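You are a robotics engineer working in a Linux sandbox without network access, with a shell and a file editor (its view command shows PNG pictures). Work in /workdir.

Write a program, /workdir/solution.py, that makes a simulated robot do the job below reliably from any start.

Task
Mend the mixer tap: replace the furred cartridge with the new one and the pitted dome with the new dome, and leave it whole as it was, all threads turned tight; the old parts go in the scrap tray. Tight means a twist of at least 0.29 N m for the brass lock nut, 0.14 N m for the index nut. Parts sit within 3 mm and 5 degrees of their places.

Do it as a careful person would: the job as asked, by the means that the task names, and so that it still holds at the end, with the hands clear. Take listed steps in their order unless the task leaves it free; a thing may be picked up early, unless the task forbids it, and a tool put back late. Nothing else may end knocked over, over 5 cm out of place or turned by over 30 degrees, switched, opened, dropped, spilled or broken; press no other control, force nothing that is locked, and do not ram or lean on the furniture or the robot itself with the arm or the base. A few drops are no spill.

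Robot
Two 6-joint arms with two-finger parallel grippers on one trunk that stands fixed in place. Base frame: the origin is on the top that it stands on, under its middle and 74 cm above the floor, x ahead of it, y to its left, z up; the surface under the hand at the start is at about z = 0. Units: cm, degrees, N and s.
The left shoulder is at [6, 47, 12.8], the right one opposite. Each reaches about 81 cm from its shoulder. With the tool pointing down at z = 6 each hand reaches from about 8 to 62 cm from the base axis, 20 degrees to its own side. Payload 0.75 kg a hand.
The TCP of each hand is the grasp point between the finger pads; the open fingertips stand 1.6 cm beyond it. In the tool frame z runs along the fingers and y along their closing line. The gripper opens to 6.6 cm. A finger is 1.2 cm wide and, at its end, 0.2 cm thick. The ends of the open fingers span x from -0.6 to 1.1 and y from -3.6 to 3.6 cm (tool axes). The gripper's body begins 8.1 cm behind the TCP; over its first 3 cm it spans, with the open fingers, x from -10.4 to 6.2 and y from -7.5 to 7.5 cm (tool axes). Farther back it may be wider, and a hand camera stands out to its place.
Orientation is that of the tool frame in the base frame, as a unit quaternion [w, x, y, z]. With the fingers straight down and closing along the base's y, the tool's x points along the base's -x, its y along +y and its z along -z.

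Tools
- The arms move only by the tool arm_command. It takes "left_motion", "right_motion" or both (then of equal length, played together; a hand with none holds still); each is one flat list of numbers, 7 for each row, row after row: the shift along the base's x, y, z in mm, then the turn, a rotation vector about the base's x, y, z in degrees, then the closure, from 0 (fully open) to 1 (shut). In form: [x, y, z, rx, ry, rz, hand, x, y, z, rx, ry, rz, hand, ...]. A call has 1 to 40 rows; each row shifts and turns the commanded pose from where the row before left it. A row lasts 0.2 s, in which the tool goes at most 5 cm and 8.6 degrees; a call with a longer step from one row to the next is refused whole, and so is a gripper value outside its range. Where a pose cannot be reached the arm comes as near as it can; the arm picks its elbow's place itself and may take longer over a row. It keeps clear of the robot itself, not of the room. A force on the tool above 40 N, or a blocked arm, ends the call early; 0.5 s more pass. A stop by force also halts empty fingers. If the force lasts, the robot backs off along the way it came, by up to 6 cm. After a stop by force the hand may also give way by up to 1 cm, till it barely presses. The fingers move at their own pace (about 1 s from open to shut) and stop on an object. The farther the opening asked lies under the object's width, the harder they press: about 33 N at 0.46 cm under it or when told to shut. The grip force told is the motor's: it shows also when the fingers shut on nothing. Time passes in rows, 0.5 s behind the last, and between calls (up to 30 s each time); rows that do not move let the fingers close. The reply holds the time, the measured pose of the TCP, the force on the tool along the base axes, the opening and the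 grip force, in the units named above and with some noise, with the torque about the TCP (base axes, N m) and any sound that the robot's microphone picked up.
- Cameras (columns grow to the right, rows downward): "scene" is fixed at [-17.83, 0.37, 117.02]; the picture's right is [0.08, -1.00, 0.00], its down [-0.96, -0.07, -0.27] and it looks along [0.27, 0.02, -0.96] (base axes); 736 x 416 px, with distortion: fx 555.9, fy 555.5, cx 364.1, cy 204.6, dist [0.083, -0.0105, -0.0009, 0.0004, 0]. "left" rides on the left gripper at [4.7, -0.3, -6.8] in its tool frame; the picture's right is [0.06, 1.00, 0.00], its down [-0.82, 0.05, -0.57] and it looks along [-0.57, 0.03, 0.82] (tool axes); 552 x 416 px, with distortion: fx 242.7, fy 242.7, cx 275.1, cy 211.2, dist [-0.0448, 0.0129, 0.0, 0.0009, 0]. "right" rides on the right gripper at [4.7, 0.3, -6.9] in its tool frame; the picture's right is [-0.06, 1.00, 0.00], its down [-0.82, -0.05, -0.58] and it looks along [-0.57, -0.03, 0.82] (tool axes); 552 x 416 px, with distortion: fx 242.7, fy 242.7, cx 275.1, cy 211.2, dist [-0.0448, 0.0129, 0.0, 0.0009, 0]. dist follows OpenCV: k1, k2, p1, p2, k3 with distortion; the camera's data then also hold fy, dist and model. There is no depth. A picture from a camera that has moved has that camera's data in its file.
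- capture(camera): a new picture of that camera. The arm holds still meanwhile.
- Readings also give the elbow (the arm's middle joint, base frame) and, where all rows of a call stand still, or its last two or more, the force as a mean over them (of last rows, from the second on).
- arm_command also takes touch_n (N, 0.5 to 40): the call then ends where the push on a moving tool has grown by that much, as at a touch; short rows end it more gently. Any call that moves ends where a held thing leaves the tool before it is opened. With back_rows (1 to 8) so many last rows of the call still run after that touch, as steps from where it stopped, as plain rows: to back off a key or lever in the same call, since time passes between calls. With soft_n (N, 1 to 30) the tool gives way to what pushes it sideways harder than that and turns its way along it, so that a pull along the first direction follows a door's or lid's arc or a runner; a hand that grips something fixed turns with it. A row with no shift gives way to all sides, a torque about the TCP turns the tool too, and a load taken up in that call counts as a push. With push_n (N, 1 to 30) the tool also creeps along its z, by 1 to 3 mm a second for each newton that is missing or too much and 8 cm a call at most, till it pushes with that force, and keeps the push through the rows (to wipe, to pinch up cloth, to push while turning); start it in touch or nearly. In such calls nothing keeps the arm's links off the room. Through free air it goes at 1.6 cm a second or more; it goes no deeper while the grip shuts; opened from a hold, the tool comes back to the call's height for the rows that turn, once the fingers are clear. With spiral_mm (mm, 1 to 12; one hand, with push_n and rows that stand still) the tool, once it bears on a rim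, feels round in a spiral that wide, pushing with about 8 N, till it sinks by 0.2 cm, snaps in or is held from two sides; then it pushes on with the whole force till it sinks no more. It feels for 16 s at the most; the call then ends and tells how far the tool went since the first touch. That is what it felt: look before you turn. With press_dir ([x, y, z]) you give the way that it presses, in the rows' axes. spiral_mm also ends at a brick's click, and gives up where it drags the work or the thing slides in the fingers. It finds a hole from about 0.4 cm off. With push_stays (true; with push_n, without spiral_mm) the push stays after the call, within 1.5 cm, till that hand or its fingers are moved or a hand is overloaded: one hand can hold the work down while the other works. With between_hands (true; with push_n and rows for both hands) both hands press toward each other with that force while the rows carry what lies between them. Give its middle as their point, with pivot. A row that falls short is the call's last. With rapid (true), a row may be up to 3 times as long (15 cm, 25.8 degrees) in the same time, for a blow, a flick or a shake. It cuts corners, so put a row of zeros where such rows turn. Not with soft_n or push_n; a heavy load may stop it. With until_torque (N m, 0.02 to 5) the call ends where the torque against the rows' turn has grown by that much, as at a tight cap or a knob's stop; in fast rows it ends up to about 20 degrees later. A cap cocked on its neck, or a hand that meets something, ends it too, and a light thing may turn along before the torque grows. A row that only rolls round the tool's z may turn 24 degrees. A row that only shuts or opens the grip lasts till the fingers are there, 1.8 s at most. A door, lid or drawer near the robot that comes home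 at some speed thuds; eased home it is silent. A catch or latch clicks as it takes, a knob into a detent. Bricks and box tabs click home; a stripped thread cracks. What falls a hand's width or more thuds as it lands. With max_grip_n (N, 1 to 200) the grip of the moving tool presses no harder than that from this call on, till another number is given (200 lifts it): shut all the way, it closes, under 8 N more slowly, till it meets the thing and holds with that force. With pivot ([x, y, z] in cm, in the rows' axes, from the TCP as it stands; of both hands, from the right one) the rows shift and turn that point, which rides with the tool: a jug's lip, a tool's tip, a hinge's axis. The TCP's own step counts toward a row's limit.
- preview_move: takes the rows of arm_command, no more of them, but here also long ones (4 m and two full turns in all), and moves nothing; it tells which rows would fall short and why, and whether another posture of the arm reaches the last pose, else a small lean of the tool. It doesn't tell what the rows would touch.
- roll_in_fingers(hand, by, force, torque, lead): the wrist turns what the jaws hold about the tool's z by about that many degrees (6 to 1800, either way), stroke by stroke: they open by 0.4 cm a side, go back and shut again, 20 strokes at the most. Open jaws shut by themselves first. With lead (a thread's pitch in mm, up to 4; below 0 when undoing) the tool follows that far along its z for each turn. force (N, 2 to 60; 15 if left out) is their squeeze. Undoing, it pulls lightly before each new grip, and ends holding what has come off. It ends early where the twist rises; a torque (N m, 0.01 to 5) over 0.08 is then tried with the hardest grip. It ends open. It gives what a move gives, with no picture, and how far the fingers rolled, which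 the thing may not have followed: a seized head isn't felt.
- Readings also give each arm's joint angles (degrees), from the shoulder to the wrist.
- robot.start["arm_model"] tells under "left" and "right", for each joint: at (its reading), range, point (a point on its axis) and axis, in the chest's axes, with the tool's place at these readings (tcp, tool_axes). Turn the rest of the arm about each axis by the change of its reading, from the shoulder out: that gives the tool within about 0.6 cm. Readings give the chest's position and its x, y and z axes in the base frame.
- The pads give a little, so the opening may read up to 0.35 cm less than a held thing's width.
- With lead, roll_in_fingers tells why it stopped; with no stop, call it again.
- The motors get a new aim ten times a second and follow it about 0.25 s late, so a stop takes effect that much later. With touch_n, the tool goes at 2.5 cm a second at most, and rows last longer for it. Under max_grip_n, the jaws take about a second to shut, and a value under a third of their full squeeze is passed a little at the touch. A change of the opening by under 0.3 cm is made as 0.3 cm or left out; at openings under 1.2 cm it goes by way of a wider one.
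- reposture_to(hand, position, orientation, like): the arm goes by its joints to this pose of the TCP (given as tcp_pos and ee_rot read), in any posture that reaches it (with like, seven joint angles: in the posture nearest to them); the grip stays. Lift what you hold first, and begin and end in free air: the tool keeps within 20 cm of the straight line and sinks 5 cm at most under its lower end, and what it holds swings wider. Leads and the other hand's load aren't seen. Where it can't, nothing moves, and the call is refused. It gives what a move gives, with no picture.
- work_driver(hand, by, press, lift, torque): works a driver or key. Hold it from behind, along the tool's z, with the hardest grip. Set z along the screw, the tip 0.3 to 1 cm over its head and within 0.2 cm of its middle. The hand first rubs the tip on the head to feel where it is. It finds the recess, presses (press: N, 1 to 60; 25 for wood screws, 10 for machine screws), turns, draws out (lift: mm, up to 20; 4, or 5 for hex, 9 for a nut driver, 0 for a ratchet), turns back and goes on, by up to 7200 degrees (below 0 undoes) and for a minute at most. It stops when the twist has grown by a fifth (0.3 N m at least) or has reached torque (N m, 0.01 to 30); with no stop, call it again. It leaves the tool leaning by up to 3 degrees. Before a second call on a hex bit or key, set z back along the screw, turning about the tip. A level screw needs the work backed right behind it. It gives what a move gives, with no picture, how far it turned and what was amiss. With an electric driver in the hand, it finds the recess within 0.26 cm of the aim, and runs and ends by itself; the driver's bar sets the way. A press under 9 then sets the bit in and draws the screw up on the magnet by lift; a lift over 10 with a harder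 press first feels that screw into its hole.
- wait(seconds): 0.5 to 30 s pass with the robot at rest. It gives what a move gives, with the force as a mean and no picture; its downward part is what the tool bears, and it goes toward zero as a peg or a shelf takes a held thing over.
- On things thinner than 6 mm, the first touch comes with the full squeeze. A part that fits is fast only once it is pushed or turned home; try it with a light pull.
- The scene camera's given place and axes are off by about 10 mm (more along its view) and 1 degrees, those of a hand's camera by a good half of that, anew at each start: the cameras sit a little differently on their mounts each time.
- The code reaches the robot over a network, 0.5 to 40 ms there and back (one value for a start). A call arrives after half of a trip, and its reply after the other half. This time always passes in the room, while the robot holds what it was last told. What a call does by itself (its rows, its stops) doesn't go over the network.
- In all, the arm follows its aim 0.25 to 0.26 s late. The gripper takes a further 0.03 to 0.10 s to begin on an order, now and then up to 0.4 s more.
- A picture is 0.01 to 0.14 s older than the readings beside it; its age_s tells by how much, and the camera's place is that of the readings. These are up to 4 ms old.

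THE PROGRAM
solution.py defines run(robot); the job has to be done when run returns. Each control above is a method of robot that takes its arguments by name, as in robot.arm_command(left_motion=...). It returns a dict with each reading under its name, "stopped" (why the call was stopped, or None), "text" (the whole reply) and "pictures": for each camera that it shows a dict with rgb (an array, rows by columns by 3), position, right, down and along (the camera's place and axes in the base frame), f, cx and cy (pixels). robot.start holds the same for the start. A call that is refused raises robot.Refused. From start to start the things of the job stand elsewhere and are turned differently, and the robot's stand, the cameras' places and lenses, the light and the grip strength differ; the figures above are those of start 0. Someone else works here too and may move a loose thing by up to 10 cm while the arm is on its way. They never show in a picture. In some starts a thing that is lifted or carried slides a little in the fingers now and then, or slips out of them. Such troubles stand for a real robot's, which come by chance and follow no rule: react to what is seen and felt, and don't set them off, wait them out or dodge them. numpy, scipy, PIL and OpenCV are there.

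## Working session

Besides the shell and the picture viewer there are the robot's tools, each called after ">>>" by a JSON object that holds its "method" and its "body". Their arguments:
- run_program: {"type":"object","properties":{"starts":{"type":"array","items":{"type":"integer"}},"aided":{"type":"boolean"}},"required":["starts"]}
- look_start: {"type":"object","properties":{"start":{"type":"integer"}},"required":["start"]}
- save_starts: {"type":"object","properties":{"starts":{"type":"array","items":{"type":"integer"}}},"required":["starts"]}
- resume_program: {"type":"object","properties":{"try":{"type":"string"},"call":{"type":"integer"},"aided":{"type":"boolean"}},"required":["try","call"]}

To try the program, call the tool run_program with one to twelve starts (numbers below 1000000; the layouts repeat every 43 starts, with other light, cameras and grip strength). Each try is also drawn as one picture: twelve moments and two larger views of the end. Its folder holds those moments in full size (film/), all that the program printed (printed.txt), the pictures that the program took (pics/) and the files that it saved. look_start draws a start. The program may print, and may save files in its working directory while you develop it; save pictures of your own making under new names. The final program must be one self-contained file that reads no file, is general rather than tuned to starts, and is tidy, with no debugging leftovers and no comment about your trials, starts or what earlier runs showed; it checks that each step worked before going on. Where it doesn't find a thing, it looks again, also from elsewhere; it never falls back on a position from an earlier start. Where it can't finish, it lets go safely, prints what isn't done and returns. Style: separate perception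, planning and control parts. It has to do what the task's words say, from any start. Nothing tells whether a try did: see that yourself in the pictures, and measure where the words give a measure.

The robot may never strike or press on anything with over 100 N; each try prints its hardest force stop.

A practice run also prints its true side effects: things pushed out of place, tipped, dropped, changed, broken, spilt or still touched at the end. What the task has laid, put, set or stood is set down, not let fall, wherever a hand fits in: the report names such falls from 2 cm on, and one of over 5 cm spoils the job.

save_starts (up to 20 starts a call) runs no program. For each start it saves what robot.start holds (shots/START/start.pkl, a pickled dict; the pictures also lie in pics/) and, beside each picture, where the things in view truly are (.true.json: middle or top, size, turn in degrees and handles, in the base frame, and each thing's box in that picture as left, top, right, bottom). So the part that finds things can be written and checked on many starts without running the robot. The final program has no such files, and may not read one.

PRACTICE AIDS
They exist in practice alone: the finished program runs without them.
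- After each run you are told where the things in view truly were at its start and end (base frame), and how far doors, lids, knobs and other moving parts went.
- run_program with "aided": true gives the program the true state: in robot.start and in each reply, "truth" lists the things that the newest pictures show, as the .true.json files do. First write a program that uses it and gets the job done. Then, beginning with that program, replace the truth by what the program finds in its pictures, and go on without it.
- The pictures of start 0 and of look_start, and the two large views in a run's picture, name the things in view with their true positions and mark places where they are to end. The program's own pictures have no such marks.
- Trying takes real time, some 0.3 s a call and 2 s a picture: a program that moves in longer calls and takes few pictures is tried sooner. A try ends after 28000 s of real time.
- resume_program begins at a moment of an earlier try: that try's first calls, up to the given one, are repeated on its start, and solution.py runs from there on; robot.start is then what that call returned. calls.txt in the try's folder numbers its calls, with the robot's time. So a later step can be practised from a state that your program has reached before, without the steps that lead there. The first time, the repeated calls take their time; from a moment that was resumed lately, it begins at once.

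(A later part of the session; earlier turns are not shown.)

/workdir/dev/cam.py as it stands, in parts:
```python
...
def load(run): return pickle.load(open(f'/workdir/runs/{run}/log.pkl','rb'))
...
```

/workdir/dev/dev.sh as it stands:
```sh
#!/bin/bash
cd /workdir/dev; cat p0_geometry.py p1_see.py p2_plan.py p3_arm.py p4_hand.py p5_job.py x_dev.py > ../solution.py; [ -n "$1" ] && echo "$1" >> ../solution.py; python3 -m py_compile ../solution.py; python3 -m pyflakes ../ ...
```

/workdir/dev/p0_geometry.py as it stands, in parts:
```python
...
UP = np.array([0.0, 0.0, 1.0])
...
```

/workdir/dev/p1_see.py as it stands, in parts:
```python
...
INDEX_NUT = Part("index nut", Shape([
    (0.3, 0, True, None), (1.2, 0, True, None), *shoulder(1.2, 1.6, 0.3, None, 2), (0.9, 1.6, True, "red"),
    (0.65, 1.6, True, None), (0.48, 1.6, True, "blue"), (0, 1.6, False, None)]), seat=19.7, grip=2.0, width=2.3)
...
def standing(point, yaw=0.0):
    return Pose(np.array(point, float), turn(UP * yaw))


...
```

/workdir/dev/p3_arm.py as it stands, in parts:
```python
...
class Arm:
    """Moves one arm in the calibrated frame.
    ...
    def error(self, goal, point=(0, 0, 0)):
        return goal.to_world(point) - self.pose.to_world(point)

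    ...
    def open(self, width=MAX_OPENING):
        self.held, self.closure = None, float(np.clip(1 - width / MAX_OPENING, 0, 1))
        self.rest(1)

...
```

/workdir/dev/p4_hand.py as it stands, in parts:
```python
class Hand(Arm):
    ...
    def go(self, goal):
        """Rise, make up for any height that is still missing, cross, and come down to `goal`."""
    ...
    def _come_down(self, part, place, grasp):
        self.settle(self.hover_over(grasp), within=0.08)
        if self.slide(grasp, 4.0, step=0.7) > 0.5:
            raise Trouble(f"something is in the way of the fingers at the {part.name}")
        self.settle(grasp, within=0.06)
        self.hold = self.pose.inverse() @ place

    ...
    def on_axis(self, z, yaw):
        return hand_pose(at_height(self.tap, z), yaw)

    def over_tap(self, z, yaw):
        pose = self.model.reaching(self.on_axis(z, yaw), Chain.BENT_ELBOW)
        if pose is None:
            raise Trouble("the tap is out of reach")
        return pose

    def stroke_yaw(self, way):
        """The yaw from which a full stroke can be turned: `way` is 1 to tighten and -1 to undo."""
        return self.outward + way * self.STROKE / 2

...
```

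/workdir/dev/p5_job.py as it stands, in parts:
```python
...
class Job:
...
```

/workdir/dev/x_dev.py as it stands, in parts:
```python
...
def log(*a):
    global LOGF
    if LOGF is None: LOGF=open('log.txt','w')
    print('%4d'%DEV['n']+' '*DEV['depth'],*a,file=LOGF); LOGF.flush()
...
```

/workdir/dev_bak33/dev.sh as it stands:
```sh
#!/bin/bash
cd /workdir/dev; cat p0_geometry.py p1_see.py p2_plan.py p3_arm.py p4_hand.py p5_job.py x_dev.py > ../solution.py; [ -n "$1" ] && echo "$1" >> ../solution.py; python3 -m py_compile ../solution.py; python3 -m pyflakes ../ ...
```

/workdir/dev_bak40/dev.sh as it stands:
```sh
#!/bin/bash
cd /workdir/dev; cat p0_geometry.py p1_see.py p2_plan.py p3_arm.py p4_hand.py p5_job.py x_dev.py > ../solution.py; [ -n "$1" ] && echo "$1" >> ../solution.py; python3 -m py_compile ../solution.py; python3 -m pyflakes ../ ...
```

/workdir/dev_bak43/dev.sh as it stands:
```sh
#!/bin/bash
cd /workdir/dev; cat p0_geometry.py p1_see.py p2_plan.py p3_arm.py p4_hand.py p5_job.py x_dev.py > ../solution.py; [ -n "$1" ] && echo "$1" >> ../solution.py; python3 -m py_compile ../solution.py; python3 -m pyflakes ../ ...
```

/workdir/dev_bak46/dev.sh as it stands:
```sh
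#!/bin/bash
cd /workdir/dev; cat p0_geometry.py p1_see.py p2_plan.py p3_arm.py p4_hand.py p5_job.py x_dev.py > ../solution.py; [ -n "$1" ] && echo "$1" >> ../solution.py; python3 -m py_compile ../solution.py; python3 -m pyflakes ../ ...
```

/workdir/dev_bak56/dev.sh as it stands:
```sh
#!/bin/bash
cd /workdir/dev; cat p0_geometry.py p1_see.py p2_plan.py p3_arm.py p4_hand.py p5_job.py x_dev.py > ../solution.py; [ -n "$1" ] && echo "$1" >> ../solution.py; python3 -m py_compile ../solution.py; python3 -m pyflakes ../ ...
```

```bash
cd /workdir; sed -n 70,185p runs/056_start400/calls.txt | awk '{printf "%s:%s:%s  ", $1,$2,substr($4,1,4)} END{print ""}'; cat dev/x_probe.py | head -30; sed -n 1,30p runs/057_start400/log.txt | cut -c1-230; sed -n 68,100p runs/057_start400/steps.txt | cut -c1-200
```

```text
70:100.4:arm_  71:101.3:arm_  72:101.4:capt  73:103.0:arm_  74:104.3:arm_  75:105.9:arm_  76:107.4:arm_  77:108.9:arm_  78:110.3:arm_  79:111.6:arm_  80:112.9:arm_  81:114.3:arm_  82:115.8:arm_  83:117.5:arm_  84:119.1:arm_  85:120.6:arm_  86:122.3:arm_  87:124.1:arm_  88:126.0:arm_  89:127.5:arm_  90:129.7:arm_  91:131.2:arm_  92:133.2:arm_  93:135.3:arm_  94:136.6:arm_  95:137.9:arm_  96:139.8:arm_  97:141.1:arm_  98:142.4:arm_  99:143.8:arm_  100:144.7:arm_  101:146.1:arm_  102:147.6:arm_  103:148.9:arm_  104:149.9:arm_  105:149.9:capt  106:151.4:arm_  107:152.7:arm_  108:159.5:arm_  109:161.2:arm_  110:162.1:arm_  111:162.1:capt  112:163.6:arm_  113:164.9:arm_  114:169.9:arm_  115:171.8:arm_  116:172.7:arm_  117:172.8:capt  118:176.9:arm_  119:178.2:arm_  120:181.0:arm_  121:182.7:arm_  122:184.4:arm_  123:186.6:arm_  124:188.3:arm_  125:190.7:arm_  126:193.0:arm_  127:195.5:arm_  128:197.3:arm_  129:199.0:arm_  130:200.8:arm_  131:202.5:arm_  132:204.2:arm_  133:206.0:arm_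  134:207.7:arm_  135:209.4:arm_  136:211.2:arm_  137:213.0:arm_  138:214.4:arm_  139:215.3:arm_  140:217.1:arm_  141:217.8:repo  142:219.2:arm_  143:220.1:arm_  144:221.5:arm_  145:222.8:arm_  146:224.2:arm_  147:225.7:arm_  148:226.6:arm_  149:226.7:capt  150:228.1:arm_  151:234.5:arm_  152:235.8:arm_  153:236.8:arm_  154:236.8:capt  155:238.2:arm_  156:243.2:arm_  157:244.5:arm_  158:245.4:arm_  159:245.5:capt  160:249.9:arm_  161:252.4:arm_  162:254.2:arm_  163:255.5:arm_  164:257.0:arm_  165:258.4:arm_  166:259.7:arm_  167:261.1:arm_  168:262.5:arm_  169:263.8:arm_  170:265.1:arm_  171:266.5:arm_  172:267.8:arm_  173:269.1:arm_  174:270.5:arm_  175:271.8:arm_  176:273.1:arm_  177:274.5:arm_  178:275.8:arm_  179:277.1:arm_  180:278.5:arm_  181:279.8:arm_  182:280.9:arm_  183:282.3:arm_  184:283.3:arm_  185:284.2:arm_  
# probing helpers on top of the real controller
import pickle,time
np.set_printoptions(precision=2, suppress=True, linewidth=220)
LOGF=None
def log(*a):
    global LOGF
    if LOGF is None: LOGF=open('log.txt','w')
    print(*a,file=LOGF); LOGF.flush()
class Spy:
    def __init__(s,robot,n=0): s.robot=robot; s.n=n; s.start=robot.start; s.Refused=robot.Refused; s.trace=[]
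    def __getattr__(s,name):
        def f(**kw):
            s.n+=1; r=getattr(s.robot,name)(**kw)
            extra=[l for l in r['text'].split('\n') if not l.startswith(('t:','left_','right_','chest','right joints allow','left joints allow','stops so far','taken'))]
            if extra and name!='capture': log('   TEXT',s.n,extra)
            return r
        return f
class P(Arm):
    pics=[]; trace=[]
    def _call(s,name,**kw):
        try: return Arm._call(s,name,**kw)
        finally: s.trace.append((s.robot.n,s.q.copy(),s.aim.copy(),s.force,s.torque,s.width))
    def lean(s,goal,force):
        r=Arm.lean(s,goal,force); log('      lean',s.robot.n,'f %.1f'%force,'p',s.pose.p,'z',s.pose.R[:2,2]*57.3,'F',s.force); return r
    def snap(s,tag=''):
        r=s.robot.capture(camera=s.side); p=r['pictures'][s.side]; s.truth=r.get('truth')
        s.pics.append(dict(tag=tag,n=s.robot.n,pic=p,q=s.q.copy(),w=s.width,truth=r.get('truth'),errors=s.model.errors.copy())); return p['rgb']
    def rep(s,tag='',names=()):
        p=s.pose
        log(s.robot.n,tag,'p',p.p,'z',p.R[:2,2]*57.3,'yaw %.1f'%yaw_of(p),'F',s.force,'tw %.2f'%s.twist,'w',s.width,s.reply[s.side+'_gripper_force'],'lag',s.aim-s.q)
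   0 > survey
   5  fit_fingers . 6.61 -> 0.97
  32  > calibrate [36.53 -5.42  0.  ]/0 20.00 index nut 19.70
  46   fit_tap [., ., .] index nut 19.70 -> None [1, 1, 1, 1] q 4 [-0.01 -0.13 -0.32  1.16 -2.88  0.51 -0.01  0.2  -0.16 -0.72  0.04 -0.09] [35.09 -4.61  0.  ]
  46      find 11 index nut [[35.3  -4.26 19.44]/3 s0.54]
  46      find 12 index nut [[35.   -4.63 19.77]/3 s0.59]
  46      find 13 index nut [[35.12 -4.49 19.35]/3 s0.61]
  46      find 14 index nut [[34.97 -4.68 19.79]/3 s0.65]
  46   fit_tap [., ., .] index nut 19.70 -> None [3, 3, 3, 3] q 12 [ 0.03 -0.11 -0.07  2.62 -3.18  2.15  0.01  0.2  -0.14 -0.89  0.02 -0.1 ] [34.59 -4.24  1.34]
  46   fit_tap [., ., .] index nut 19.70 -> None [3, 3, 3, 3] q 12 [ 0.04  0.07 -0.25  2.59 -3.13  2.38  0.01  0.2  -0.14 -0.88  0.01 -0.1 ] [34.63 -4.23  1.09]
  66   fit_tap [., ., .] index nut 19.70 1.50 9 -> None [3, 3, 3, 3, 3, 3, 2, 2, 4, 4] q 28 [ 0.05  0.04 -0.26  2.62 -3.11  2.77  0.01  0.22 -0.12 -0.97 -0.06 -0.06] [34.66 -4.21  0.76]
  66   fit_tap [., ., .] index nut 19.70 0.80 3 -> None [3, 3, 3, 3, 3, 3, 2, 2, 4, 4] q 28 [ 0.05  0.07 -0.3   2.62 -3.09  2.8   0.01  0.22 -0.12 -0.96 -0.06 -0.06] [34.66 -4.21  0.72]
  66  swing 0.80 -> None
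  66 TAP [34.05 -3.81  0.  ]/2 true [34. -5.  0.] lever 120.7 tray [ 41.31 -21.15   0.  ]/99 [40.9, -22.5, 1.3] [('new cartridge', array([31.59, 12.24, -0.11]), [32.0, 10.9, 5.0]), ('new dome', array([18.74,  0.9 , -0.03]), [18.8,
  66 > remove index nut
  66  > detach index nut
  66   > grip_on_tap index nut -60.50
  71    see_on_tap index nut -> [34.04 -3.74 19.76]/121 s0.71 TRUE [34.  -5.  19.7] tilt 0 err [-0.01  0.07  0.06]
  83    slide [34.05 -3.81 21.7 ]/y-61/t0 4.00 -> -0.04 p [34.03 -3.79 21.66] F [ 8.9 12.2  3.7]
  84    close 30.00 -> 2.32
  84   > unscrew index nut
  95    close 30.00 -> 2.32
 108    close 30.00 -> 2.24
 121    close 30.00 -> 2.28
 137    close 30.00 -> 2.28
 154    close 30.00 -> 2.32
 174    settle slow 10 [-0.01 -0.05 -0.21] elbow 36
 175    close 30.00 -> 2.32
 187    close 30.00 -> 2.28
 192    slide [33.97 -3.91 23.82]/y-14/t0 7.00 -> 0.03 p [33.86 -3.93 23.79] F [-6.8 -9.8 -6.3]
89 r detach/unscrew/roll/roll [34.06 -3.83 21.71] j6 -73 F [-2.4 -3.4  0.9] tw -0.08 w 2.32 lag [-0.06 -1.18 -1.17  0.32 -0.29 -0.43]
90 r detach/unscrew/roll/roll [34.08 -3.8  21.73] j6 -120 F [ -6.8 -10.2  -3.4] tw -0.12 w 2.32 lag [-0.02 -1.28 -0.96  0.2  -0.34 -0.53]
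91 r fetch/detach/unscrew/press [34.09 -3.79 21.74] j6 -120 F [ -7.2 -11.9  -6.7] tw -0.09 w 2.32 lag [-0.01 -0.98 -2.06  0.18  0.42 -0.48]
92 r unscrew/_grip_again/release/relax [34.08 -3.81 21.73] j6 -120 F [-1.6 -5.7  0.6] tw 0.04 w 2.32 lag [-0.08 -1.21 -0.65  0.14 -0.14 -0.14]
93 r _grip_again/release/open/rest [34.08 -3.81 21.75] j6 -120 F [-4.  -6.6 -4.7] tw 0.04 w 3.38 lag [-0.08 -1.26 -0.53  0.15 -0.24 -0.14]
94 r unscrew/_grip_again/roll/roll [34.05 -3.79 21.63] j6 114 F [-1.6 -4.2 -3.3] tw 0.05 w 3.38 lag [-0.05 -1.17 -0.94 -0.05  0.05  0.82]
95 r unscrew/_grip_again/shut_on/close [34.04 -3.8  21.65] j6 114 F [ -8.3 -11.2  -4. ] tw 0.06 w 2.32 lag [-0.05 -1.36 -0.56 -0.05 -0.29  0.12]
96 r fetch/detach/unscrew/lean [34.03 -3.8  21.65] j6 114 F [-3.7 -5.5 -0.6] tw -0.01 w 2.32 lag [-0.04 -1.07 -1.48  0.02 -0.02 -0.14]
97 r detach/unscrew/roll/roll [34.06 -3.76 21.65] j6 68 F [-7.1 -9.9 -2.5] tw -0.11 w 2.32 lag [-0.04 -1.76 -0.23  0.02 -0.9  -1.04]
98 r detach/unscrew/roll/roll [34.05 -3.75 21.64] j6 21 F [-2.7 -2.8  1.8] tw -0.08 w 2.32 lag [-0.08 -1.72 -0.34  0.11 -0.84 -1.04]
99 r detach/unscrew/roll/roll [34.04 -3.76 21.65] j6 -26 F [0.5 1.5 3.2] tw -0.10 w 2.32 lag [-0.12 -1.48 -0.76  0.19 -0.53 -1.04]
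100 r detach/unscrew/roll/roll [34.02 -3.77 21.65] j6 -73 F [2.5 4.3 3.4] tw -0.14 w 2.28 lag [-0.13 -1.04 -1.54  0.19  0.07 -0.64]
101 r detach/unscrew/roll/roll [34.02 -3.77 21.67] j6 -120 F [-0.9 -1.2  0. ] tw -0.14 w 2.28 lag [-0.13 -1.28 -1.06  0.19 -0.32 -0.74]
102 r fetch/detach/unscrew/press [34.03 -3.74 21.69] j6 -120 F [ -9.9 -14.1  -7.1] tw -0.16 w 2.28 lag [-0.14 -1.02 -2.1   0.17  0.42 -0.58]
103 r unscrew/_grip_again/release/relax [34.02 -3.77 21.68] j6 -120 F [-0.7 -1.   0.4] tw 0.01 w 2.28 lag [-0.03 -1.23 -0.63  0.03 -0.18 -0.14]
104 r _grip_again/release/open/rest [34.02 -3.77 21.68] j6 -120 F [-0.5 -1.1 -0.4] tw -0.02 w 3.38 lag [-0.03 -1.23 -0.63  0.03 -0.18 -0.14]
105 r unscrew/_grip_again/roll/roll [34.03 -3.7  21.73] j6 114 F [ 0.3  1.2 -0.4] tw 0.07 w 3.38 lag [-0.03 -1.2  -0.58 -0.07 -0.03  0.52]
106 r settle/settle/nudge/travel [34.17 -3.59 21.63] j6 114 F [5.5 8.3 3.4] tw 0.10 w 3.38 lag [-0.01 -1.11 -0.93 -0.18  0.44  0.12]
107 r settle/settle/nudge/travel [34.05 -3.78 21.66] j6 114 F [-2.6 -2.9 -3.1] tw 0.10 w 3.38 lag [ 0.   -1.22 -0.69 -0.21 -0.08  0.12]
108 r unscrew/_grip_again/shut_on/close [34.03 -3.79 21.65] j6 114 F [0.6 1.6 0.7] tw 0.05 w 2.24 lag [-0.01 -1.15 -0.83 -0.22 -0.02  0.02]
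109 r fetch/detach/unscrew/lean [34.04 -3.76 21.67] j6 114 F [ -6.4  -9.9 -12.5] tw -0.06 w 2.24 lag [-0.04 -1.19 -1.22 -0.06  0.35 -0.14]
110 r detach/unscrew/roll/roll [34.04 -3.77 21.67] j6 68 F [-3.7 -3.2 -8.2] tw -0.10 w 2.24 lag [-0.08 -1.2  -1.19  0.07  0.3  -0.54]
111 r detach/unscrew/roll/roll [34.04 -3.77 21.69] j6 21 F [ -7.1  -9.8 -11.8] tw -0.12 w 2.24 lag [-0.09 -1.47 -0.67  0.07 -0.1  -0.94]
112 r detach/unscrew/roll/roll [34.04 -3.78 21.69] j6 -26 F [-3.9 -6.1 -7.3] tw -0.12 w 2.24 lag [-0.11 -1.52 -0.59  0.16 -0.19 -0.84]
113 r detach/unscrew/roll/roll [34.05 -3.78 21.69] j6 -72 F [-2.6 -2.8 -4.3] tw -0.11 w 2.24 lag [-0.1  -1.47 -0.67  0.16 -0.1  -1.24]
114 r detach/unscrew/roll/roll [34.05 -3.78 21.69] j6 -120 F [ 0.4 -0.2 -2.1] tw -0.07 w 2.24 lag [-0.07 -1.4  -0.8   0.07 -0.02 -1.14]
115 r fetch/detach/unscrew/press [34.07 -3.78 21.71] j6 -120 F [ -6.5 -10.  -11.5] tw -0.06 w 2.24 lag [-0.06 -1.06 -1.98  0.06  0.78 -0.59]
116 r unscrew/_grip_again/release/relax [34.04 -3.82 21.68] j6 -120 F [6.5 9.9 6.1] tw 0.06 w 2.24 lag [-0.07 -1.02 -1.04  0.04  0.31 -0.14]
117 r _grip_again/release/open/rest [34.08 -3.78 21.48] j6 -120 F [2.8 4.9 1. ] tw -0.02 w 3.42 lag [-0.06 -1.04 -1.4   0.04  0.68 -0.14]
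118 r unscrew/_grip_again/roll/roll [34.03 -3.88 21.9 ] j6 114 F [-1.6 -3.5 -1.1] tw 0.04 w 3.42 lag [-0.05 -1.2  -0.29  0.05 -0.34  0.42]
119 r settle/settle/nudge/travel [34.02 -3.88 21.9 ] j6 114 F [-0.6 -3.1 -2.2] tw 0.08 w 3.42 lag [-0.05 -1.19 -0.3   0.05 -0.38  0.12]
120 r settle/settle/nudge/travel [34.06 -3.82 21.9 ] j6 115 F [-4.4 -6.7 -3.9] tw 0.06 w 3.42 lag [-0.05 -1.24 -0.21  0.05 -0.42 -0.08]
121 r unscrew/_grip_again/shut_on/close [34.05 -3.81 21.86] j6 115 F [3.4 5.9 6.6] tw -0.02 w 2.28 lag [-0.03 -1.13 -0.47 -0.05 -0.19 -0.08]
```

```bash
cd /workdir; python3 - <<'E'
import cv2,numpy as np,json
ims=[]
for k in ('079','086','126','133','140','177'):
    im=cv2.imread(f'runs/056_start400/pics/{k}_right.png'); cv2.putText(im,k,(10,30),0,1,(0,255,255),2); ims.append(im)
    d=json.load(open(f'runs/056_start400/pics/{k}_right.json')); print(k,d['position'],d['along'])
cv2.imwrite('view/a400.png',np.vstack([np.hstack(ims[:3]),np.hstack(ims[3:])]))
E
grep -B6 -A25 TROUBLE runs/057_start411/log.txt | cut -c1-200 | head -80
```

```text
079 [24.03, -20.93, 28.41] [0.4908, 0.6737, -0.5525]
086 [32.16, -1.54, 31.0] [0.3059, -0.5133, -0.8018]
126 [32.02, -1.95, 33.39] [0.3517, -0.4552, -0.818]
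133 [36.49, -10.22, 34.07] [-0.252, 0.5228, -0.8144]
140 [28.48, -6.66, 34.12] [0.571, -0.1933, -0.7979]
177 [31.95, -2.11, 33.76] [0.3498, -0.4534, -0.8198]
 460   > grip new cartridge [ 18.26 -18.5   -0.11]/0 [ 18.26 -18.5    5.39]/y-240/t0
 465       find 49 new cartridge [[ 18.14 -18.61  -0.01]/0 s0.71, [ 18.14 -18.61  -0.  ]/0 s0.71]
 465    measure new cartridge [ 18.26 -18.5   -0.11]/0 3.00 -> [ 18.14 -18.61  -0.01]/0 TRUE [ 18.1 -18.4   0. ] tilt 0 err [-0.05 -0.04 -0.01]
 471    slide [ 18.14 -18.61   5.49]/y-240/t0 4.00 -> -0.03 p [ 18.18 -18.6    5.46] F [-0.5  0.4  1.7]
 472    close 30.00 -> 3.36
 473   TEXT arm_command ['stopped in row 6 (right hand): the held thing left the tool; the commanded pose is now the measured one']
 473   !! TROUBLE in pick the part left the fingers p [ 18.27 -18.59   7.99] w 2.24
 473  > free_hand
 478  > pick new cartridge
 478   > stand_up new cartridge
 478    > locate new cartridge
 478     > seek_fallen new cartridge [ 18.23 -18.62   0.  ]/0
 488      areas [8.3, 2.1] largest 88
 488      find_covered [50, 51, 52] [(18.2, -18.4), (3.6, -4.9)]
 502      find_fallen [53, 54, 55] [ 18.25 -18.38   0.  ] [ 18.26 -18.39  -0.03]/-0 s0.62 all ['0.62', '0.14', '0.10'] mid [ 18.26 -18.39   4.97] [([18.1, -18.3, 5.0], 0)] 5s OK
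 502   plan_pick right new cartridge [ 18.26 -18.39  -0.03]/-0 -> [ 18.26 -18.39   5.47]/y-240/t0 room 2.6
 502   plan_pick right new cartridge [ 18.26 -18.39  -0.03]/-0 -> [ 18.26 -18.39   5.47]/y-240/t0 room 2.6
 502   > grip new cartridge [ 18.26 -18.39  -0.03]/-0 [ 18.26 -18.39   5.47]/y-240/t0
 508       find 56 new cartridge [[ 18.21 -18.47   0.01]/-0 s0.71, [ 18.21 -18.47   0.01]/-0 s0.70]
 508    measure new cartridge [ 18.26 -18.39  -0.03]/-0 3.00 -> [ 18.21 -18.47   0.01]/-0 TRUE [ 18.1 -18.3   0. ] tilt 0 err [0.03 0.   0.01]
 516    slide [ 18.21 -18.47   5.51]/y-240/t0 4.00 -> -0.10 p [ 18.23 -18.48   5.41] F [-0.3 -0.4  2.4]
 517    close 30.00 -> 3.35
 520   inspect -> True new cartridge hold [-0.14  0.01  5.3 ] pitch -2.0 s0.72 TRUE [ 18.1 -18.4   4. ] tilt 0 err [-0.06 -0.02  0.06]
 520  > mount new cartridge
 520   plan_put [19.09 -5.17 10.6 ] None -> [19.09 -5.17 10.6 ]/-45
 520   > lower_onto_tap .
 525    inspect -> True new cartridge hold [-0.06  0.01  5.36] pitch -0.4 s0.81 TRUE [19.2 -5.  15. ] tilt 2 err [-0.09 -0.18  0.13]
 540    slide [19.07 -5.19 18.47]/y75/t0 6.00 -> 0.39 p [19.01 -5.23 18.86] F [-1.8 -1.6  9.1]
 560    slide [19.07 -5.19 15.47]/y75/t0 22.00 -> 0.50 p [19.03 -5.2  15.97] F [-0.8 -1.6 26.9]
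 562   > sits new cartridge
 566    see_on_tap new cartridge -> [19.07 -5.2  10.7 ]/121 s0.71 TRUE [19.  -5.  10.6] tilt 0 err [-0.02 -0.03  0.1 ]
 566 > install lock nut
--
 929         find 77 index nut [[  7.19 -18.97  -0.02]/0 s0.53, [  2.02 -28.47  -0.  ]/-0 s0.00, [ -1.85 -28.3   -0.  ]/-0 s0.00]
 929   plan_pick right index nut [  7.19 -18.97  -0.02]/0 -> [  7.19 -18.97   1.98]/y90/t0 room 4.2
 929   plan_pick right index nut [  7.19 -18.97  -0.02]/0 -> [  7.19 -18.97   1.98]/y90/t0 room 4.2
 929   > grip index nut [  7.19 -18.97  -0.02]/0 [  7.19 -18.97   1.98]/y90/t0
 934       find 78 index nut [[  7.57 -19.19  -0.02]/0 s0.00]
 934    measure index nut [  7.19 -18.97  -0.02]/0 3.00 -> None
 934    !! TROUBLE in grip the index nut is not where it was p [  7.33 -19.3    5.37] w 3.96
 934  > free_hand
 937  > pick index nut
 937   plan_pick right index nut [  7.19 -18.97  -0.02]/0 -> [  7.19 -18.97   1.98]/y90/t0 room 4.2
 937   > stand_up index nut
 937    > locate index nut
 937     > seek_standing index nut [  7.19 -18.97  -0.02]/0
 940         find 79 index nut [[  7.93 -24.67   0.04]/-0 s0.65, [ -1.89 -28.34  -0.  ]/-0 s0.00, [  1.95 -28.47  -0.01]/-0 s0.00]
 940   plan_pick right index nut [  7.93 -24.67   0.04]/-0 -> [  7.93 -24.67   2.04]/y45/t0 room 3.1
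 940   plan_pick right index nut [  7.93 -24.67   0.04]/-0 -> [  7.93 -24.67   2.04]/y45/t0 room 3.1
 940   > grip index nut [  7.93 -24.67   0.04]/-0 [  7.93 -24.67   2.04]/y45/t0
 945       find 80 index nut [[  7.84 -24.67   0.03]/0 s0.75, [  7.84 -24.67   0.03]/0 s0.75]
 945    measure index nut [  7.93 -24.67   0.04]/-0 3.00 -> [  7.84 -24.67   0.03]/0 TRUE [  7.8 -24.5   0. ] tilt 0 err [-0.05 -0.    0.03]
 953    slide [  7.84 -24.67   2.03]/y45/t0 4.00 -> -0.02 p [  7.83 -24.64   2.01] F [ 0.5 -0.2  1.8]
 954    close 30.00 -> 2.29
 957   inspect -> True index nut hold [ 0.02 -0.01  1.92] pitch -0.4 s0.77 TRUE [  7.7 -24.5   4.1] tilt 0 err [ 0.01 -0.    0.05]
 957  > mount index nut
 957   plan_put [19.09 -5.17 19.7 ] None -> [19.09 -5.17 19.7 ]/30
 957   > lower_onto_tap .
 962    inspect -> True index nut hold [ 0.03 -0.01  1.9 ] pitch -0.3 s0.83 TRUE [18.9 -5.1 21.8] tilt 1 err [0.03 0.02 0.05]
 975    slide [19.09 -5.13 21.7 ]/y75/t0 2.00 -> 0.26 p [19.08 -5.15 21.95] F [-0.3 -2.3  7.7]
 976    slide [19.09 -5.13 21.1 ]/y75/t0 2.00 -> 0.86 p [19.08 -5.15 21.95] F [ 0.  -0.5  5.9]
 980   > grip_on_tap index nut 190.14
 985    see_on_tap index nut -> [19.14 -5.19 20.1 ]/121 s0.71 TRUE [19.  -5.  20.1] tilt 0 err [ 0.05 -0.02 -0.  ]
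 991    slide [19.09 -5.17 22.1 ]/y-170/t0 4.00 -> -0.26 p [19.12 -5.15 21.83] F [3.  9.  2.7]
 998    close 30.00 -> 2.29
```

View /workdir/view/a400.png

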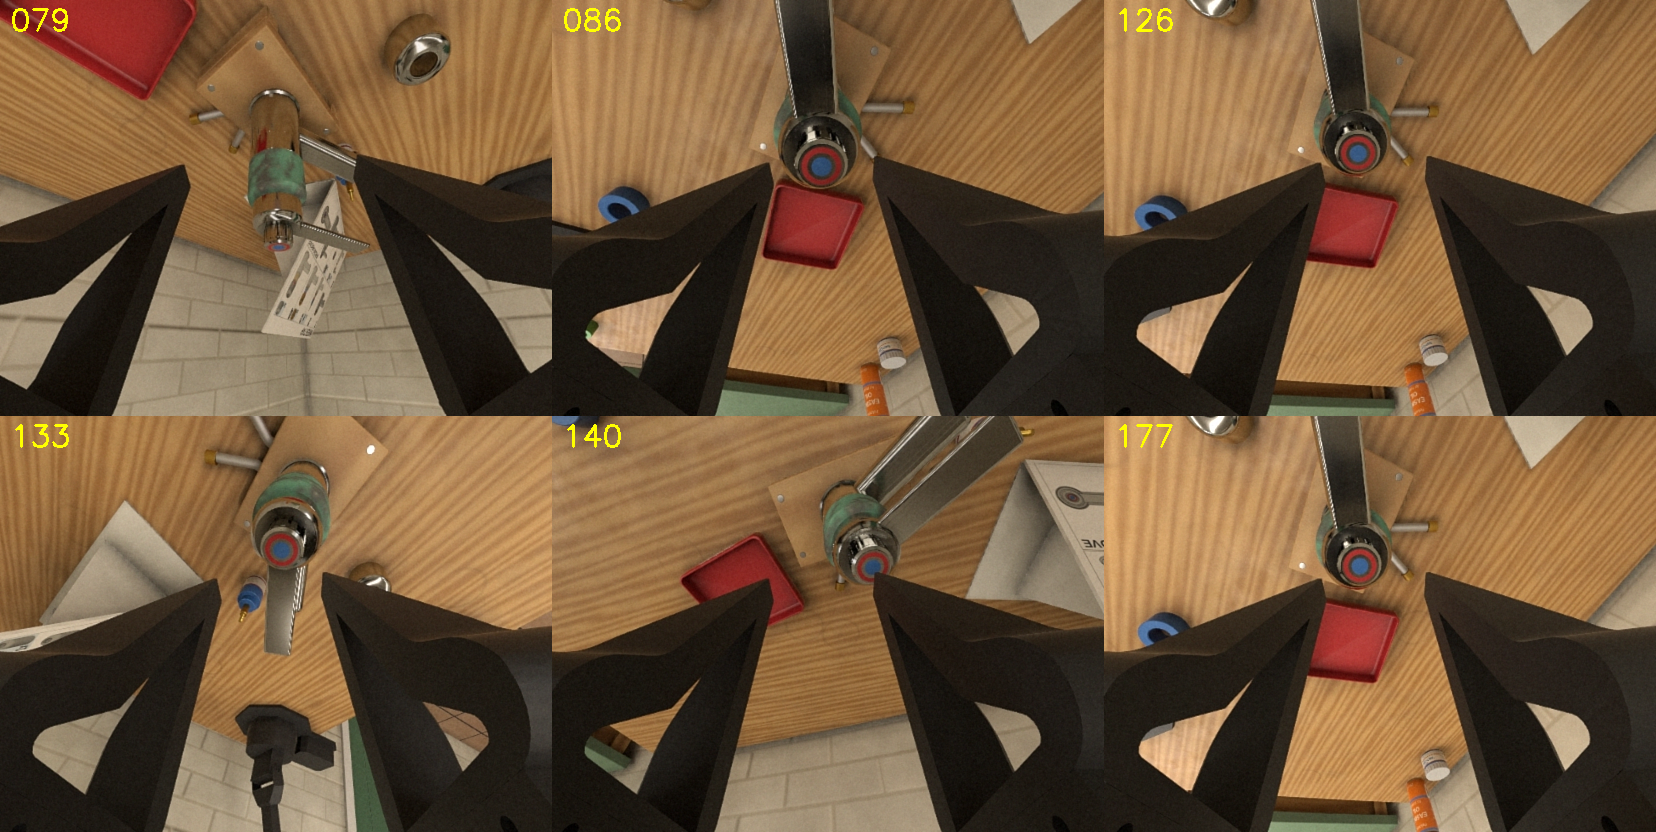

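```bash
cd /workdir; cat > solution.py <<'E'
def run(robot):
    print(" | ".join(l for l in robot.start["text"].splitlines() if l.startswith(("right_tcp","right_joint","right_wrist_force","stop","heard"))))
E
```

```text
(no output)
```

>>> {"method": "resume_program", "body": {"try": "056_start400", "call": 78}}

```text
start 400: the program ran to its end; ended at 110 s after 0 calls; force stops 0; side effects: none; picture: runs/058_start400/film.png
truly, at the start (base frame, cm): new cartridge middle [32.0, 10.9, 5.0], turned 52.0 degrees; new dome middle [18.8, -0.1, 2.2], turned -117.0 degrees; tap lever middle [32.3, -2.0, 19.0], turned -150.0 degrees; index nut middle [34.0, -5.0, 20.5], turned -150.0 degrees; pitted dome middle [34.0, -5.0, 15.1], turned -150.0 degrees; mixer scrap top [40.9, -22.5, 0.4], turned -82.0 degrees; tap leaflet middle [52.3, 33.4, 13.3], turned -110.0 degrees; scrap tray middle [40.9, -22.5, 1.3], turned -82.0 degrees; large float middle [15.0, -29.0, 1.3], turned -79.0 degrees
truly, at the end (base frame, cm): new cartridge middle [32.0, 10.9, 5.0], turned 52.0 degrees; new dome middle [18.8, -0.1, 2.2], turned -117.0 degrees; tap lever middle [32.3, -2.0, 19.0], turned -150.0 degrees; index nut middle [34.0, -5.0, 20.5], turned -150.0 degrees; pitted dome middle [34.0, -5.0, 15.1], turned -150.0 degrees; mixer scrap top [40.9, -22.5, 0.4], turned -82.0 degrees; scrap tray middle [40.9, -22.5, 1.3], turned -82.0 degrees; tap leaflet middle [52.3, 33.4, 13.3], turned -110.0 degrees; large float middle [15.0, -29.0, 1.3], turned -79.0 degrees
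right_tcp_pos: [34.54, -6.0, 24.0] | right_wrist_force: [4.4, 6.7, 3.5] | right_joint angles: [56.1, 42.8, 0.0, 21.3, -2.7, 121.0, 114.8]
```

>>> {"method": "resume_program", "body": {"try": "056_start400", "call": 91}}

```text
start 400: the program ran to its end; ended at 131 s after 0 calls; force stops 0; side effects: none; picture: runs/059_start400/film.png
truly, at the start (base frame, cm): new cartridge middle [32.0, 10.9, 5.0], turned 52.0 degrees; new dome middle [18.8, -0.1, 2.2], turned -117.0 degrees; tap lever middle [32.3, -2.0, 19.0], turned -150.0 degrees; index nut middle [34.0, -5.0, 20.5], turned -150.0 degrees; pitted dome middle [34.0, -5.0, 15.1], turned -150.0 degrees; mixer scrap top [40.9, -22.5, 0.4], turned -82.0 degrees; tap leaflet middle [52.3, 33.4, 13.3], turned -110.0 degrees; scrap tray middle [40.9, -22.5, 1.3], turned -82.0 degrees; large float middle [15.0, -29.0, 1.3], turned -79.0 degrees
truly, at the end (base frame, cm): new cartridge middle [32.0, 10.9, 5.0], turned 52.0 degrees; new dome middle [18.8, -0.1, 2.2], turned -117.0 degrees; tap lever middle [32.3, -2.0, 19.0], turned -150.0 degrees; index nut middle [34.0, -5.0, 20.5], turned -150.0 degrees; pitted dome middle [34.0, -5.0, 15.1], turned -150.0 degrees; mixer scrap top [40.9, -22.5, 0.4], turned -82.0 degrees; scrap tray middle [40.9, -22.5, 1.3], turned -82.0 degrees; tap leaflet middle [52.3, 33.4, 13.3], turned -110.0 degrees; large float middle [15.0, -29.0, 1.3], turned -79.0 degrees
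right_tcp_pos: [34.45, -5.97, 21.88] | right_wrist_force: [6.7, 10.6, 4.1] | right_joint angles: [56.1, 43.7, 0.0, 24.3, -2.5, 120.4, 114.3]
```

>>> {"method": "resume_program", "body": {"try": "056_start400", "call": 92}}

```text
start 400: the program ran to its end; ended at 133 s after 0 calls; force stops 0; side effects: none; picture: runs/060_start400/film.png
truly, at the start (base frame, cm): new cartridge middle [32.0, 10.9, 5.0], turned 52.0 degrees; new dome middle [18.8, -0.1, 2.2], turned -117.0 degrees; tap lever middle [32.3, -2.0, 19.0], turned -150.0 degrees; index nut middle [34.0, -5.0, 20.5], turned -150.0 degrees; pitted dome middle [34.0, -5.0, 15.1], turned -150.0 degrees; mixer scrap top [40.9, -22.5, 0.4], turned -82.0 degrees; tap leaflet middle [52.3, 33.4, 13.3], turned -110.0 degrees; scrap tray middle [40.9, -22.5, 1.3], turned -82.0 degrees; large float middle [15.0, -29.0, 1.3], turned -79.0 degrees
truly, at the end (base frame, cm): new cartridge middle [32.0, 10.9, 5.0], turned 52.0 degrees; new dome middle [18.8, -0.1, 2.2], turned -117.0 degrees; tap lever middle [32.3, -2.0, 19.0], turned -150.0 degrees; index nut middle [34.0, -5.0, 20.5], turned -150.0 degrees; pitted dome middle [34.0, -5.0, 15.1], turned -150.0 degrees; mixer scrap top [40.9, -22.5, 0.4], turned -82.0 degrees; scrap tray middle [40.9, -22.5, 1.3], turned -82.0 degrees; tap leaflet middle [52.3, 33.4, 13.3], turned -110.0 degrees; large float middle [15.0, -29.0, 1.3], turned -79.0 degrees
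right_tcp_pos: [34.44, -5.96, 21.9] | right_wrist_force: [4.4, 7.4, 3.2] | right_joint angles: [56.2, 45.2, 0.0, 21.5, -2.6, 122.2, 114.8]
```

>>> {"method": "resume_program", "body": {"try": "056_start400", "call": 126}}

```text
start 400: the program ran to its end; ended at 193 s after 0 calls; force stops 0; side effects: mixer lever is still touched; picture: runs/061_start400/film.png
truly, at the start (base frame, cm): new cartridge middle [32.0, 10.9, 5.0], turned 52.0 degrees; new dome middle [18.8, -0.1, 2.2], turned -117.0 degrees; tap lever middle [32.3, -2.0, 19.0], turned -150.0 degrees; index nut middle [34.0, -5.0, 20.5], turned -150.0 degrees; pitted dome middle [34.0, -5.0, 15.1], turned -150.0 degrees; mixer scrap top [40.9, -22.5, 0.4], turned -82.0 degrees; tap leaflet middle [52.3, 33.4, 13.3], turned -110.0 degrees; scrap tray middle [40.9, -22.5, 1.3], turned -82.0 degrees; large float middle [15.0, -29.0, 1.3], turned -79.0 degrees
truly, at the end (base frame, cm): new cartridge middle [32.0, 10.9, 5.0], turned 52.0 degrees; new dome middle [18.8, -0.1, 2.2], turned -117.0 degrees; tap lever middle [32.3, -2.0, 19.0], turned -150.0 degrees; index nut middle [34.0, -5.0, 20.5], turned -150.0 degrees; pitted dome middle [34.0, -5.0, 15.1], turned -150.0 degrees; mixer scrap top [40.9, -22.5, 0.4], turned -82.0 degrees; scrap tray middle [40.9, -22.5, 1.3], turned -82.0 degrees; tap leaflet middle [52.3, 33.4, 13.3], turned -110.0 degrees; large float middle [15.0, -29.0, 1.3], turned -79.0 degrees
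right_tcp_pos: [34.56, -6.32, 21.7] | right_wrist_force: [7.2, 9.5, 5.5] | right_joint angles: [55.9, 44.3, 0.0, 23.8, -2.8, 121.5, 115.0]
```

>>> {"method": "resume_program", "body": {"try": "056_start400", "call": 137}}

```text
start 400: the program ran to its end; ended at 213 s after 0 calls; force stops 1, the hardest at 40 N; side effects: none; picture: runs/062_start400/film.png
truly, at the start (base frame, cm): new cartridge middle [32.0, 10.9, 5.0], turned 52.0 degrees; new dome middle [18.8, -0.1, 2.2], turned -117.0 degrees; tap lever middle [32.3, -2.0, 19.0], turned -150.0 degrees; index nut middle [34.0, -5.0, 20.5], turned -150.0 degrees; pitted dome middle [34.0, -5.0, 15.1], turned -150.0 degrees; mixer scrap top [40.9, -22.5, 0.4], turned -82.0 degrees; tap leaflet middle [52.3, 33.4, 13.3], turned -110.0 degrees; scrap tray middle [40.9, -22.5, 1.3], turned -82.0 degrees; large float middle [15.0, -29.0, 1.3], turned -79.0 degrees
truly, at the end (base frame, cm): new cartridge middle [32.0, 10.9, 5.0], turned 52.0 degrees; new dome middle [18.8, -0.1, 2.2], turned -117.0 degrees; tap lever middle [32.3, -2.0, 19.0], turned -150.0 degrees; index nut middle [34.0, -5.0, 20.5], turned -150.0 degrees; pitted dome middle [34.0, -5.0, 15.1], turned -150.0 degrees; mixer scrap top [40.9, -22.5, 0.4], turned -82.0 degrees; scrap tray middle [40.9, -22.5, 1.3], turned -82.0 degrees; tap leaflet middle [52.3, 33.4, 13.3], turned -110.0 degrees; large float middle [15.0, -29.0, 1.3], turned -79.0 degrees
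right_tcp_pos: [33.8, -6.55, 23.21] | right_wrist_force: [-2.7, -3.5, -0.9] | right_joint angles: [56.3, 40.1, 0.0, 28.2, -2.1, 119.4, 115.2] | stops so far: 1, the hardest at 40 N | stopped in row 6 (right hand): the force on the tool passed its limit at 40 N (the readings are from after the stop); the commanded pose is now the measured one
```

```bash
cd /workdir/dev; cat > x_settle.py <<'E'

def stress(job):
    h=job.hand
    for k in range(14):
        n=DEV['n']
        try:
            h.open(INDEX_NUT.opening)
            h.go(h.over_tap(24.7,h.stroke_yaw(-1 if k%2==0 else 1)))
            g=h.on_axis(21.7,h.stroke_yaw(-1 if k%2==0 else 1))
            h._come_down(INDEX_NUT,standing(g.p-UP*2),g)
            log('STRESS ok',DEV['n']-n,h.error(g),'elbow %.0f'%h.q[2],h.edges[0],h.edges[1])
        except Trouble as e:
            log('STRESS fail',DEV['n']-n,e,h.edges[0],h.edges[1])
_steps2=Job.steps
Job.steps=lambda s:_steps2(s)[:1]+[('stress',lambda:stress(s))]
_read2=Arm._read
def read2(s,r):
    _read2(s,r)
    if hasattr(s,'aim'): print('      q',s.q,'lo',s.edges[0],'hi',s.edges[1],file=DEV['cf'],flush=True)
Arm._read=read2
E
./dev.sh; cat x_settle.py >> ../solution.py; cd ..; grep -h "settle slow" runs/05[2-5]_*/log.txt | awk '{n=$4; e=$NF; print n,e}' | sort -n | awk '{b=int($2/10)*10; c[b]++; if($1>14)d[b]++} END{for(k in c)print k,c[k],d[k]}' | sort -n; grep -l "come to its place" runs/04[5-9]*/printed.txt runs/05*/printed.txt
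```

```text
10 1 
20 3 
30 22 2
40 26 
50 26 1
60 18 3
70 13 
80 1 
90 2 
110 1 
120 1 
runs/056_start400/printed.txt
```

>>> {"method": "run_program", "body": {"starts": [400,357,271,314], "aided": true}}

```text
start 400: the program ran to its end; ended at 425 s after 274 calls; force stops 0; side effects: none; picture: runs/063_start400/film.png
truly, at the start (base frame, cm): new cartridge middle [32.0, 10.9, 5.0], turned 52.0 degrees; new dome middle [18.8, -0.1, 2.2], turned -117.0 degrees; tap lever middle [32.3, -2.0, 19.0], turned -150.0 degrees; index nut middle [34.0, -5.0, 20.5], turned -150.0 degrees; pitted dome middle [34.0, -5.0, 15.1], turned -150.0 degrees; mixer scrap top [40.9, -22.5, 0.4], turned -82.0 degrees; tap leaflet middle [52.3, 33.4, 13.3], turned -110.0 degrees; scrap tray middle [40.9, -22.5, 1.3], turned -82.0 degrees; large float middle [15.0, -29.0, 1.3], turned -79.0 degrees
truly, at the end (base frame, cm): new cartridge middle [32.0, 10.9, 5.0], turned 52.0 degrees; new dome middle [18.8, -0.1, 2.2], turned -117.0 degrees; tap lever middle [32.3, -2.0, 19.0], turned -150.0 degrees; index nut middle [34.0, -5.0, 20.5], turned -150.0 degrees; pitted dome middle [34.0, -5.0, 15.1], turned -150.0 degrees; mixer scrap top [40.9, -22.5, 0.4], turned -82.0 degrees; tap leaflet middle [52.3, 33.4, 13.3], turned -110.0 degrees; large float middle [15.0, -29.0, 1.3], turned -79.0 degrees; small float middle [7.0, -65.0, 1.1], turned -7.0 degrees
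The tap is mended.

start 357: the program ran to its end; ended at 524 s after 330 calls; force stops 0; side effects: none; picture: runs/063_start357/film.png
truly, at the start (base frame, cm): new cartridge middle [31.9, 10.9, 5.0], turned 52.0 degrees; new dome middle [18.8, -0.1, 2.2], turned -117.0 degrees; tap lever middle [32.3, -2.0, 19.0], turned -150.0 degrees; index nut middle [34.0, -5.0, 20.5], turned -150.0 degrees; pitted dome middle [34.0, -5.0, 15.1], turned -150.0 degrees; mixer scrap top [40.9, -22.5, 0.4], turned -82.0 degrees; scrap tray middle [40.9, -22.5, 1.3], turned -82.0 degrees; tap leaflet middle [52.3, 33.4, 13.3], turned -110.0 degrees; large float middle [15.0, -29.0, 1.3], turned -79.0 degrees
truly, at the end (base frame, cm): new cartridge middle [31.9, 10.9, 5.0], turned 52.0 degrees; new dome middle [18.8, -0.1, 2.2], turned -117.0 degrees; tap lever middle [32.3, -2.0, 19.0], turned -150.0 degrees; index nut middle [34.0, -5.0, 20.5], turned -150.0 degrees; pitted dome middle [34.0, -5.0, 15.1], turned -150.0 degrees; mixer scrap top [40.9, -22.5, 0.4], turned -82.0 degrees; tap leaflet middle [52.3, 33.4, 13.3], turned -110.0 degrees; large float middle [15.0, -29.0, 1.3], turned -79.0 degrees
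The tap is mended.

start 271: the program ran to its end; ended at 602 s after 381 calls; force stops 0; side effects: none; picture: runs/063_start271/film.png
truly, at the start (base frame, cm): new cartridge middle [32.0, 10.9, 5.0], turned 52.0 degrees; new dome middle [18.8, -0.1, 2.2], turned -117.0 degrees; tap lever middle [32.3, -2.0, 19.0], turned -150.0 degrees; index nut middle [34.0, -5.0, 20.5], turned -150.0 degrees; pitted dome middle [34.0, -5.0, 15.1], turned -150.0 degrees; mixer scrap top [40.9, -22.5, 0.4], turned -82.0 degrees; tap leaflet middle [52.3, 33.4, 13.3], turned -110.0 degrees; large float middle [15.0, -29.0, 1.3], turned -79.0 degrees; scrap tray middle [40.9, -22.5, 1.3], turned -82.0 degrees
truly, at the end (base frame, cm): new cartridge middle [32.0, 10.9, 5.0], turned 52.0 degrees; new dome middle [18.8, -0.1, 2.2], turned -117.0 degrees; tap lever middle [32.3, -2.0, 19.0], turned -150.0 degrees; index nut middle [34.0, -5.0, 20.5], turned -150.0 degrees; pitted dome middle [34.0, -5.0, 15.1], turned -150.0 degrees; mixer scrap top [40.9, -22.5, 0.4], turned -82.0 degrees; tap leaflet middle [52.3, 33.4, 13.3], turned -110.0 degrees; large float middle [15.0, -29.0, 1.3], turned -79.0 degrees
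The tap is mended.

start 314: the program ran to its end; ended at 497 s after 311 calls; force stops 1, the hardest at 40 N; side effects: none; picture: runs/063_start314/film.png
truly, at the start (base frame, cm): new cartridge middle [32.0, 10.9, 5.0], turned 52.0 degrees; new dome middle [18.8, -0.1, 2.2], turned -117.0 degrees; tap lever middle [32.3, -2.0, 19.0], turned -150.0 degrees; index nut middle [34.0, -5.0, 20.5], turned -150.0 degrees; pitted dome middle [34.0, -5.0, 15.1], turned -150.0 degrees; mixer scrap top [40.9, -22.5, 0.4], turned -82.0 degrees; tap leaflet middle [52.3, 33.4, 13.3], turned -110.0 degrees; large float middle [15.0, -29.0, 1.3], turned -79.0 degrees; scrap tray middle [40.9, -22.5, 1.3], turned -82.0 degrees
truly, at the end (base frame, cm): new cartridge middle [32.0, 10.9, 5.0], turned 52.0 degrees; new dome middle [18.8, -0.1, 2.2], turned -117.0 degrees; tap lever middle [32.3, -2.0, 19.0], turned -150.0 degrees; index nut middle [34.0, -5.0, 20.5], turned -150.0 degrees; pitted dome middle [34.0, -5.0, 15.1], turned -150.0 degrees; mixer scrap top [40.9, -22.5, 0.4], turned -82.0 degrees; tap leaflet middle [52.3, 33.4, 13.3], turned -110.0 degrees; large float middle [15.0, -29.0, 1.3], turned -79.0 degrees
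The tap is mended.
```

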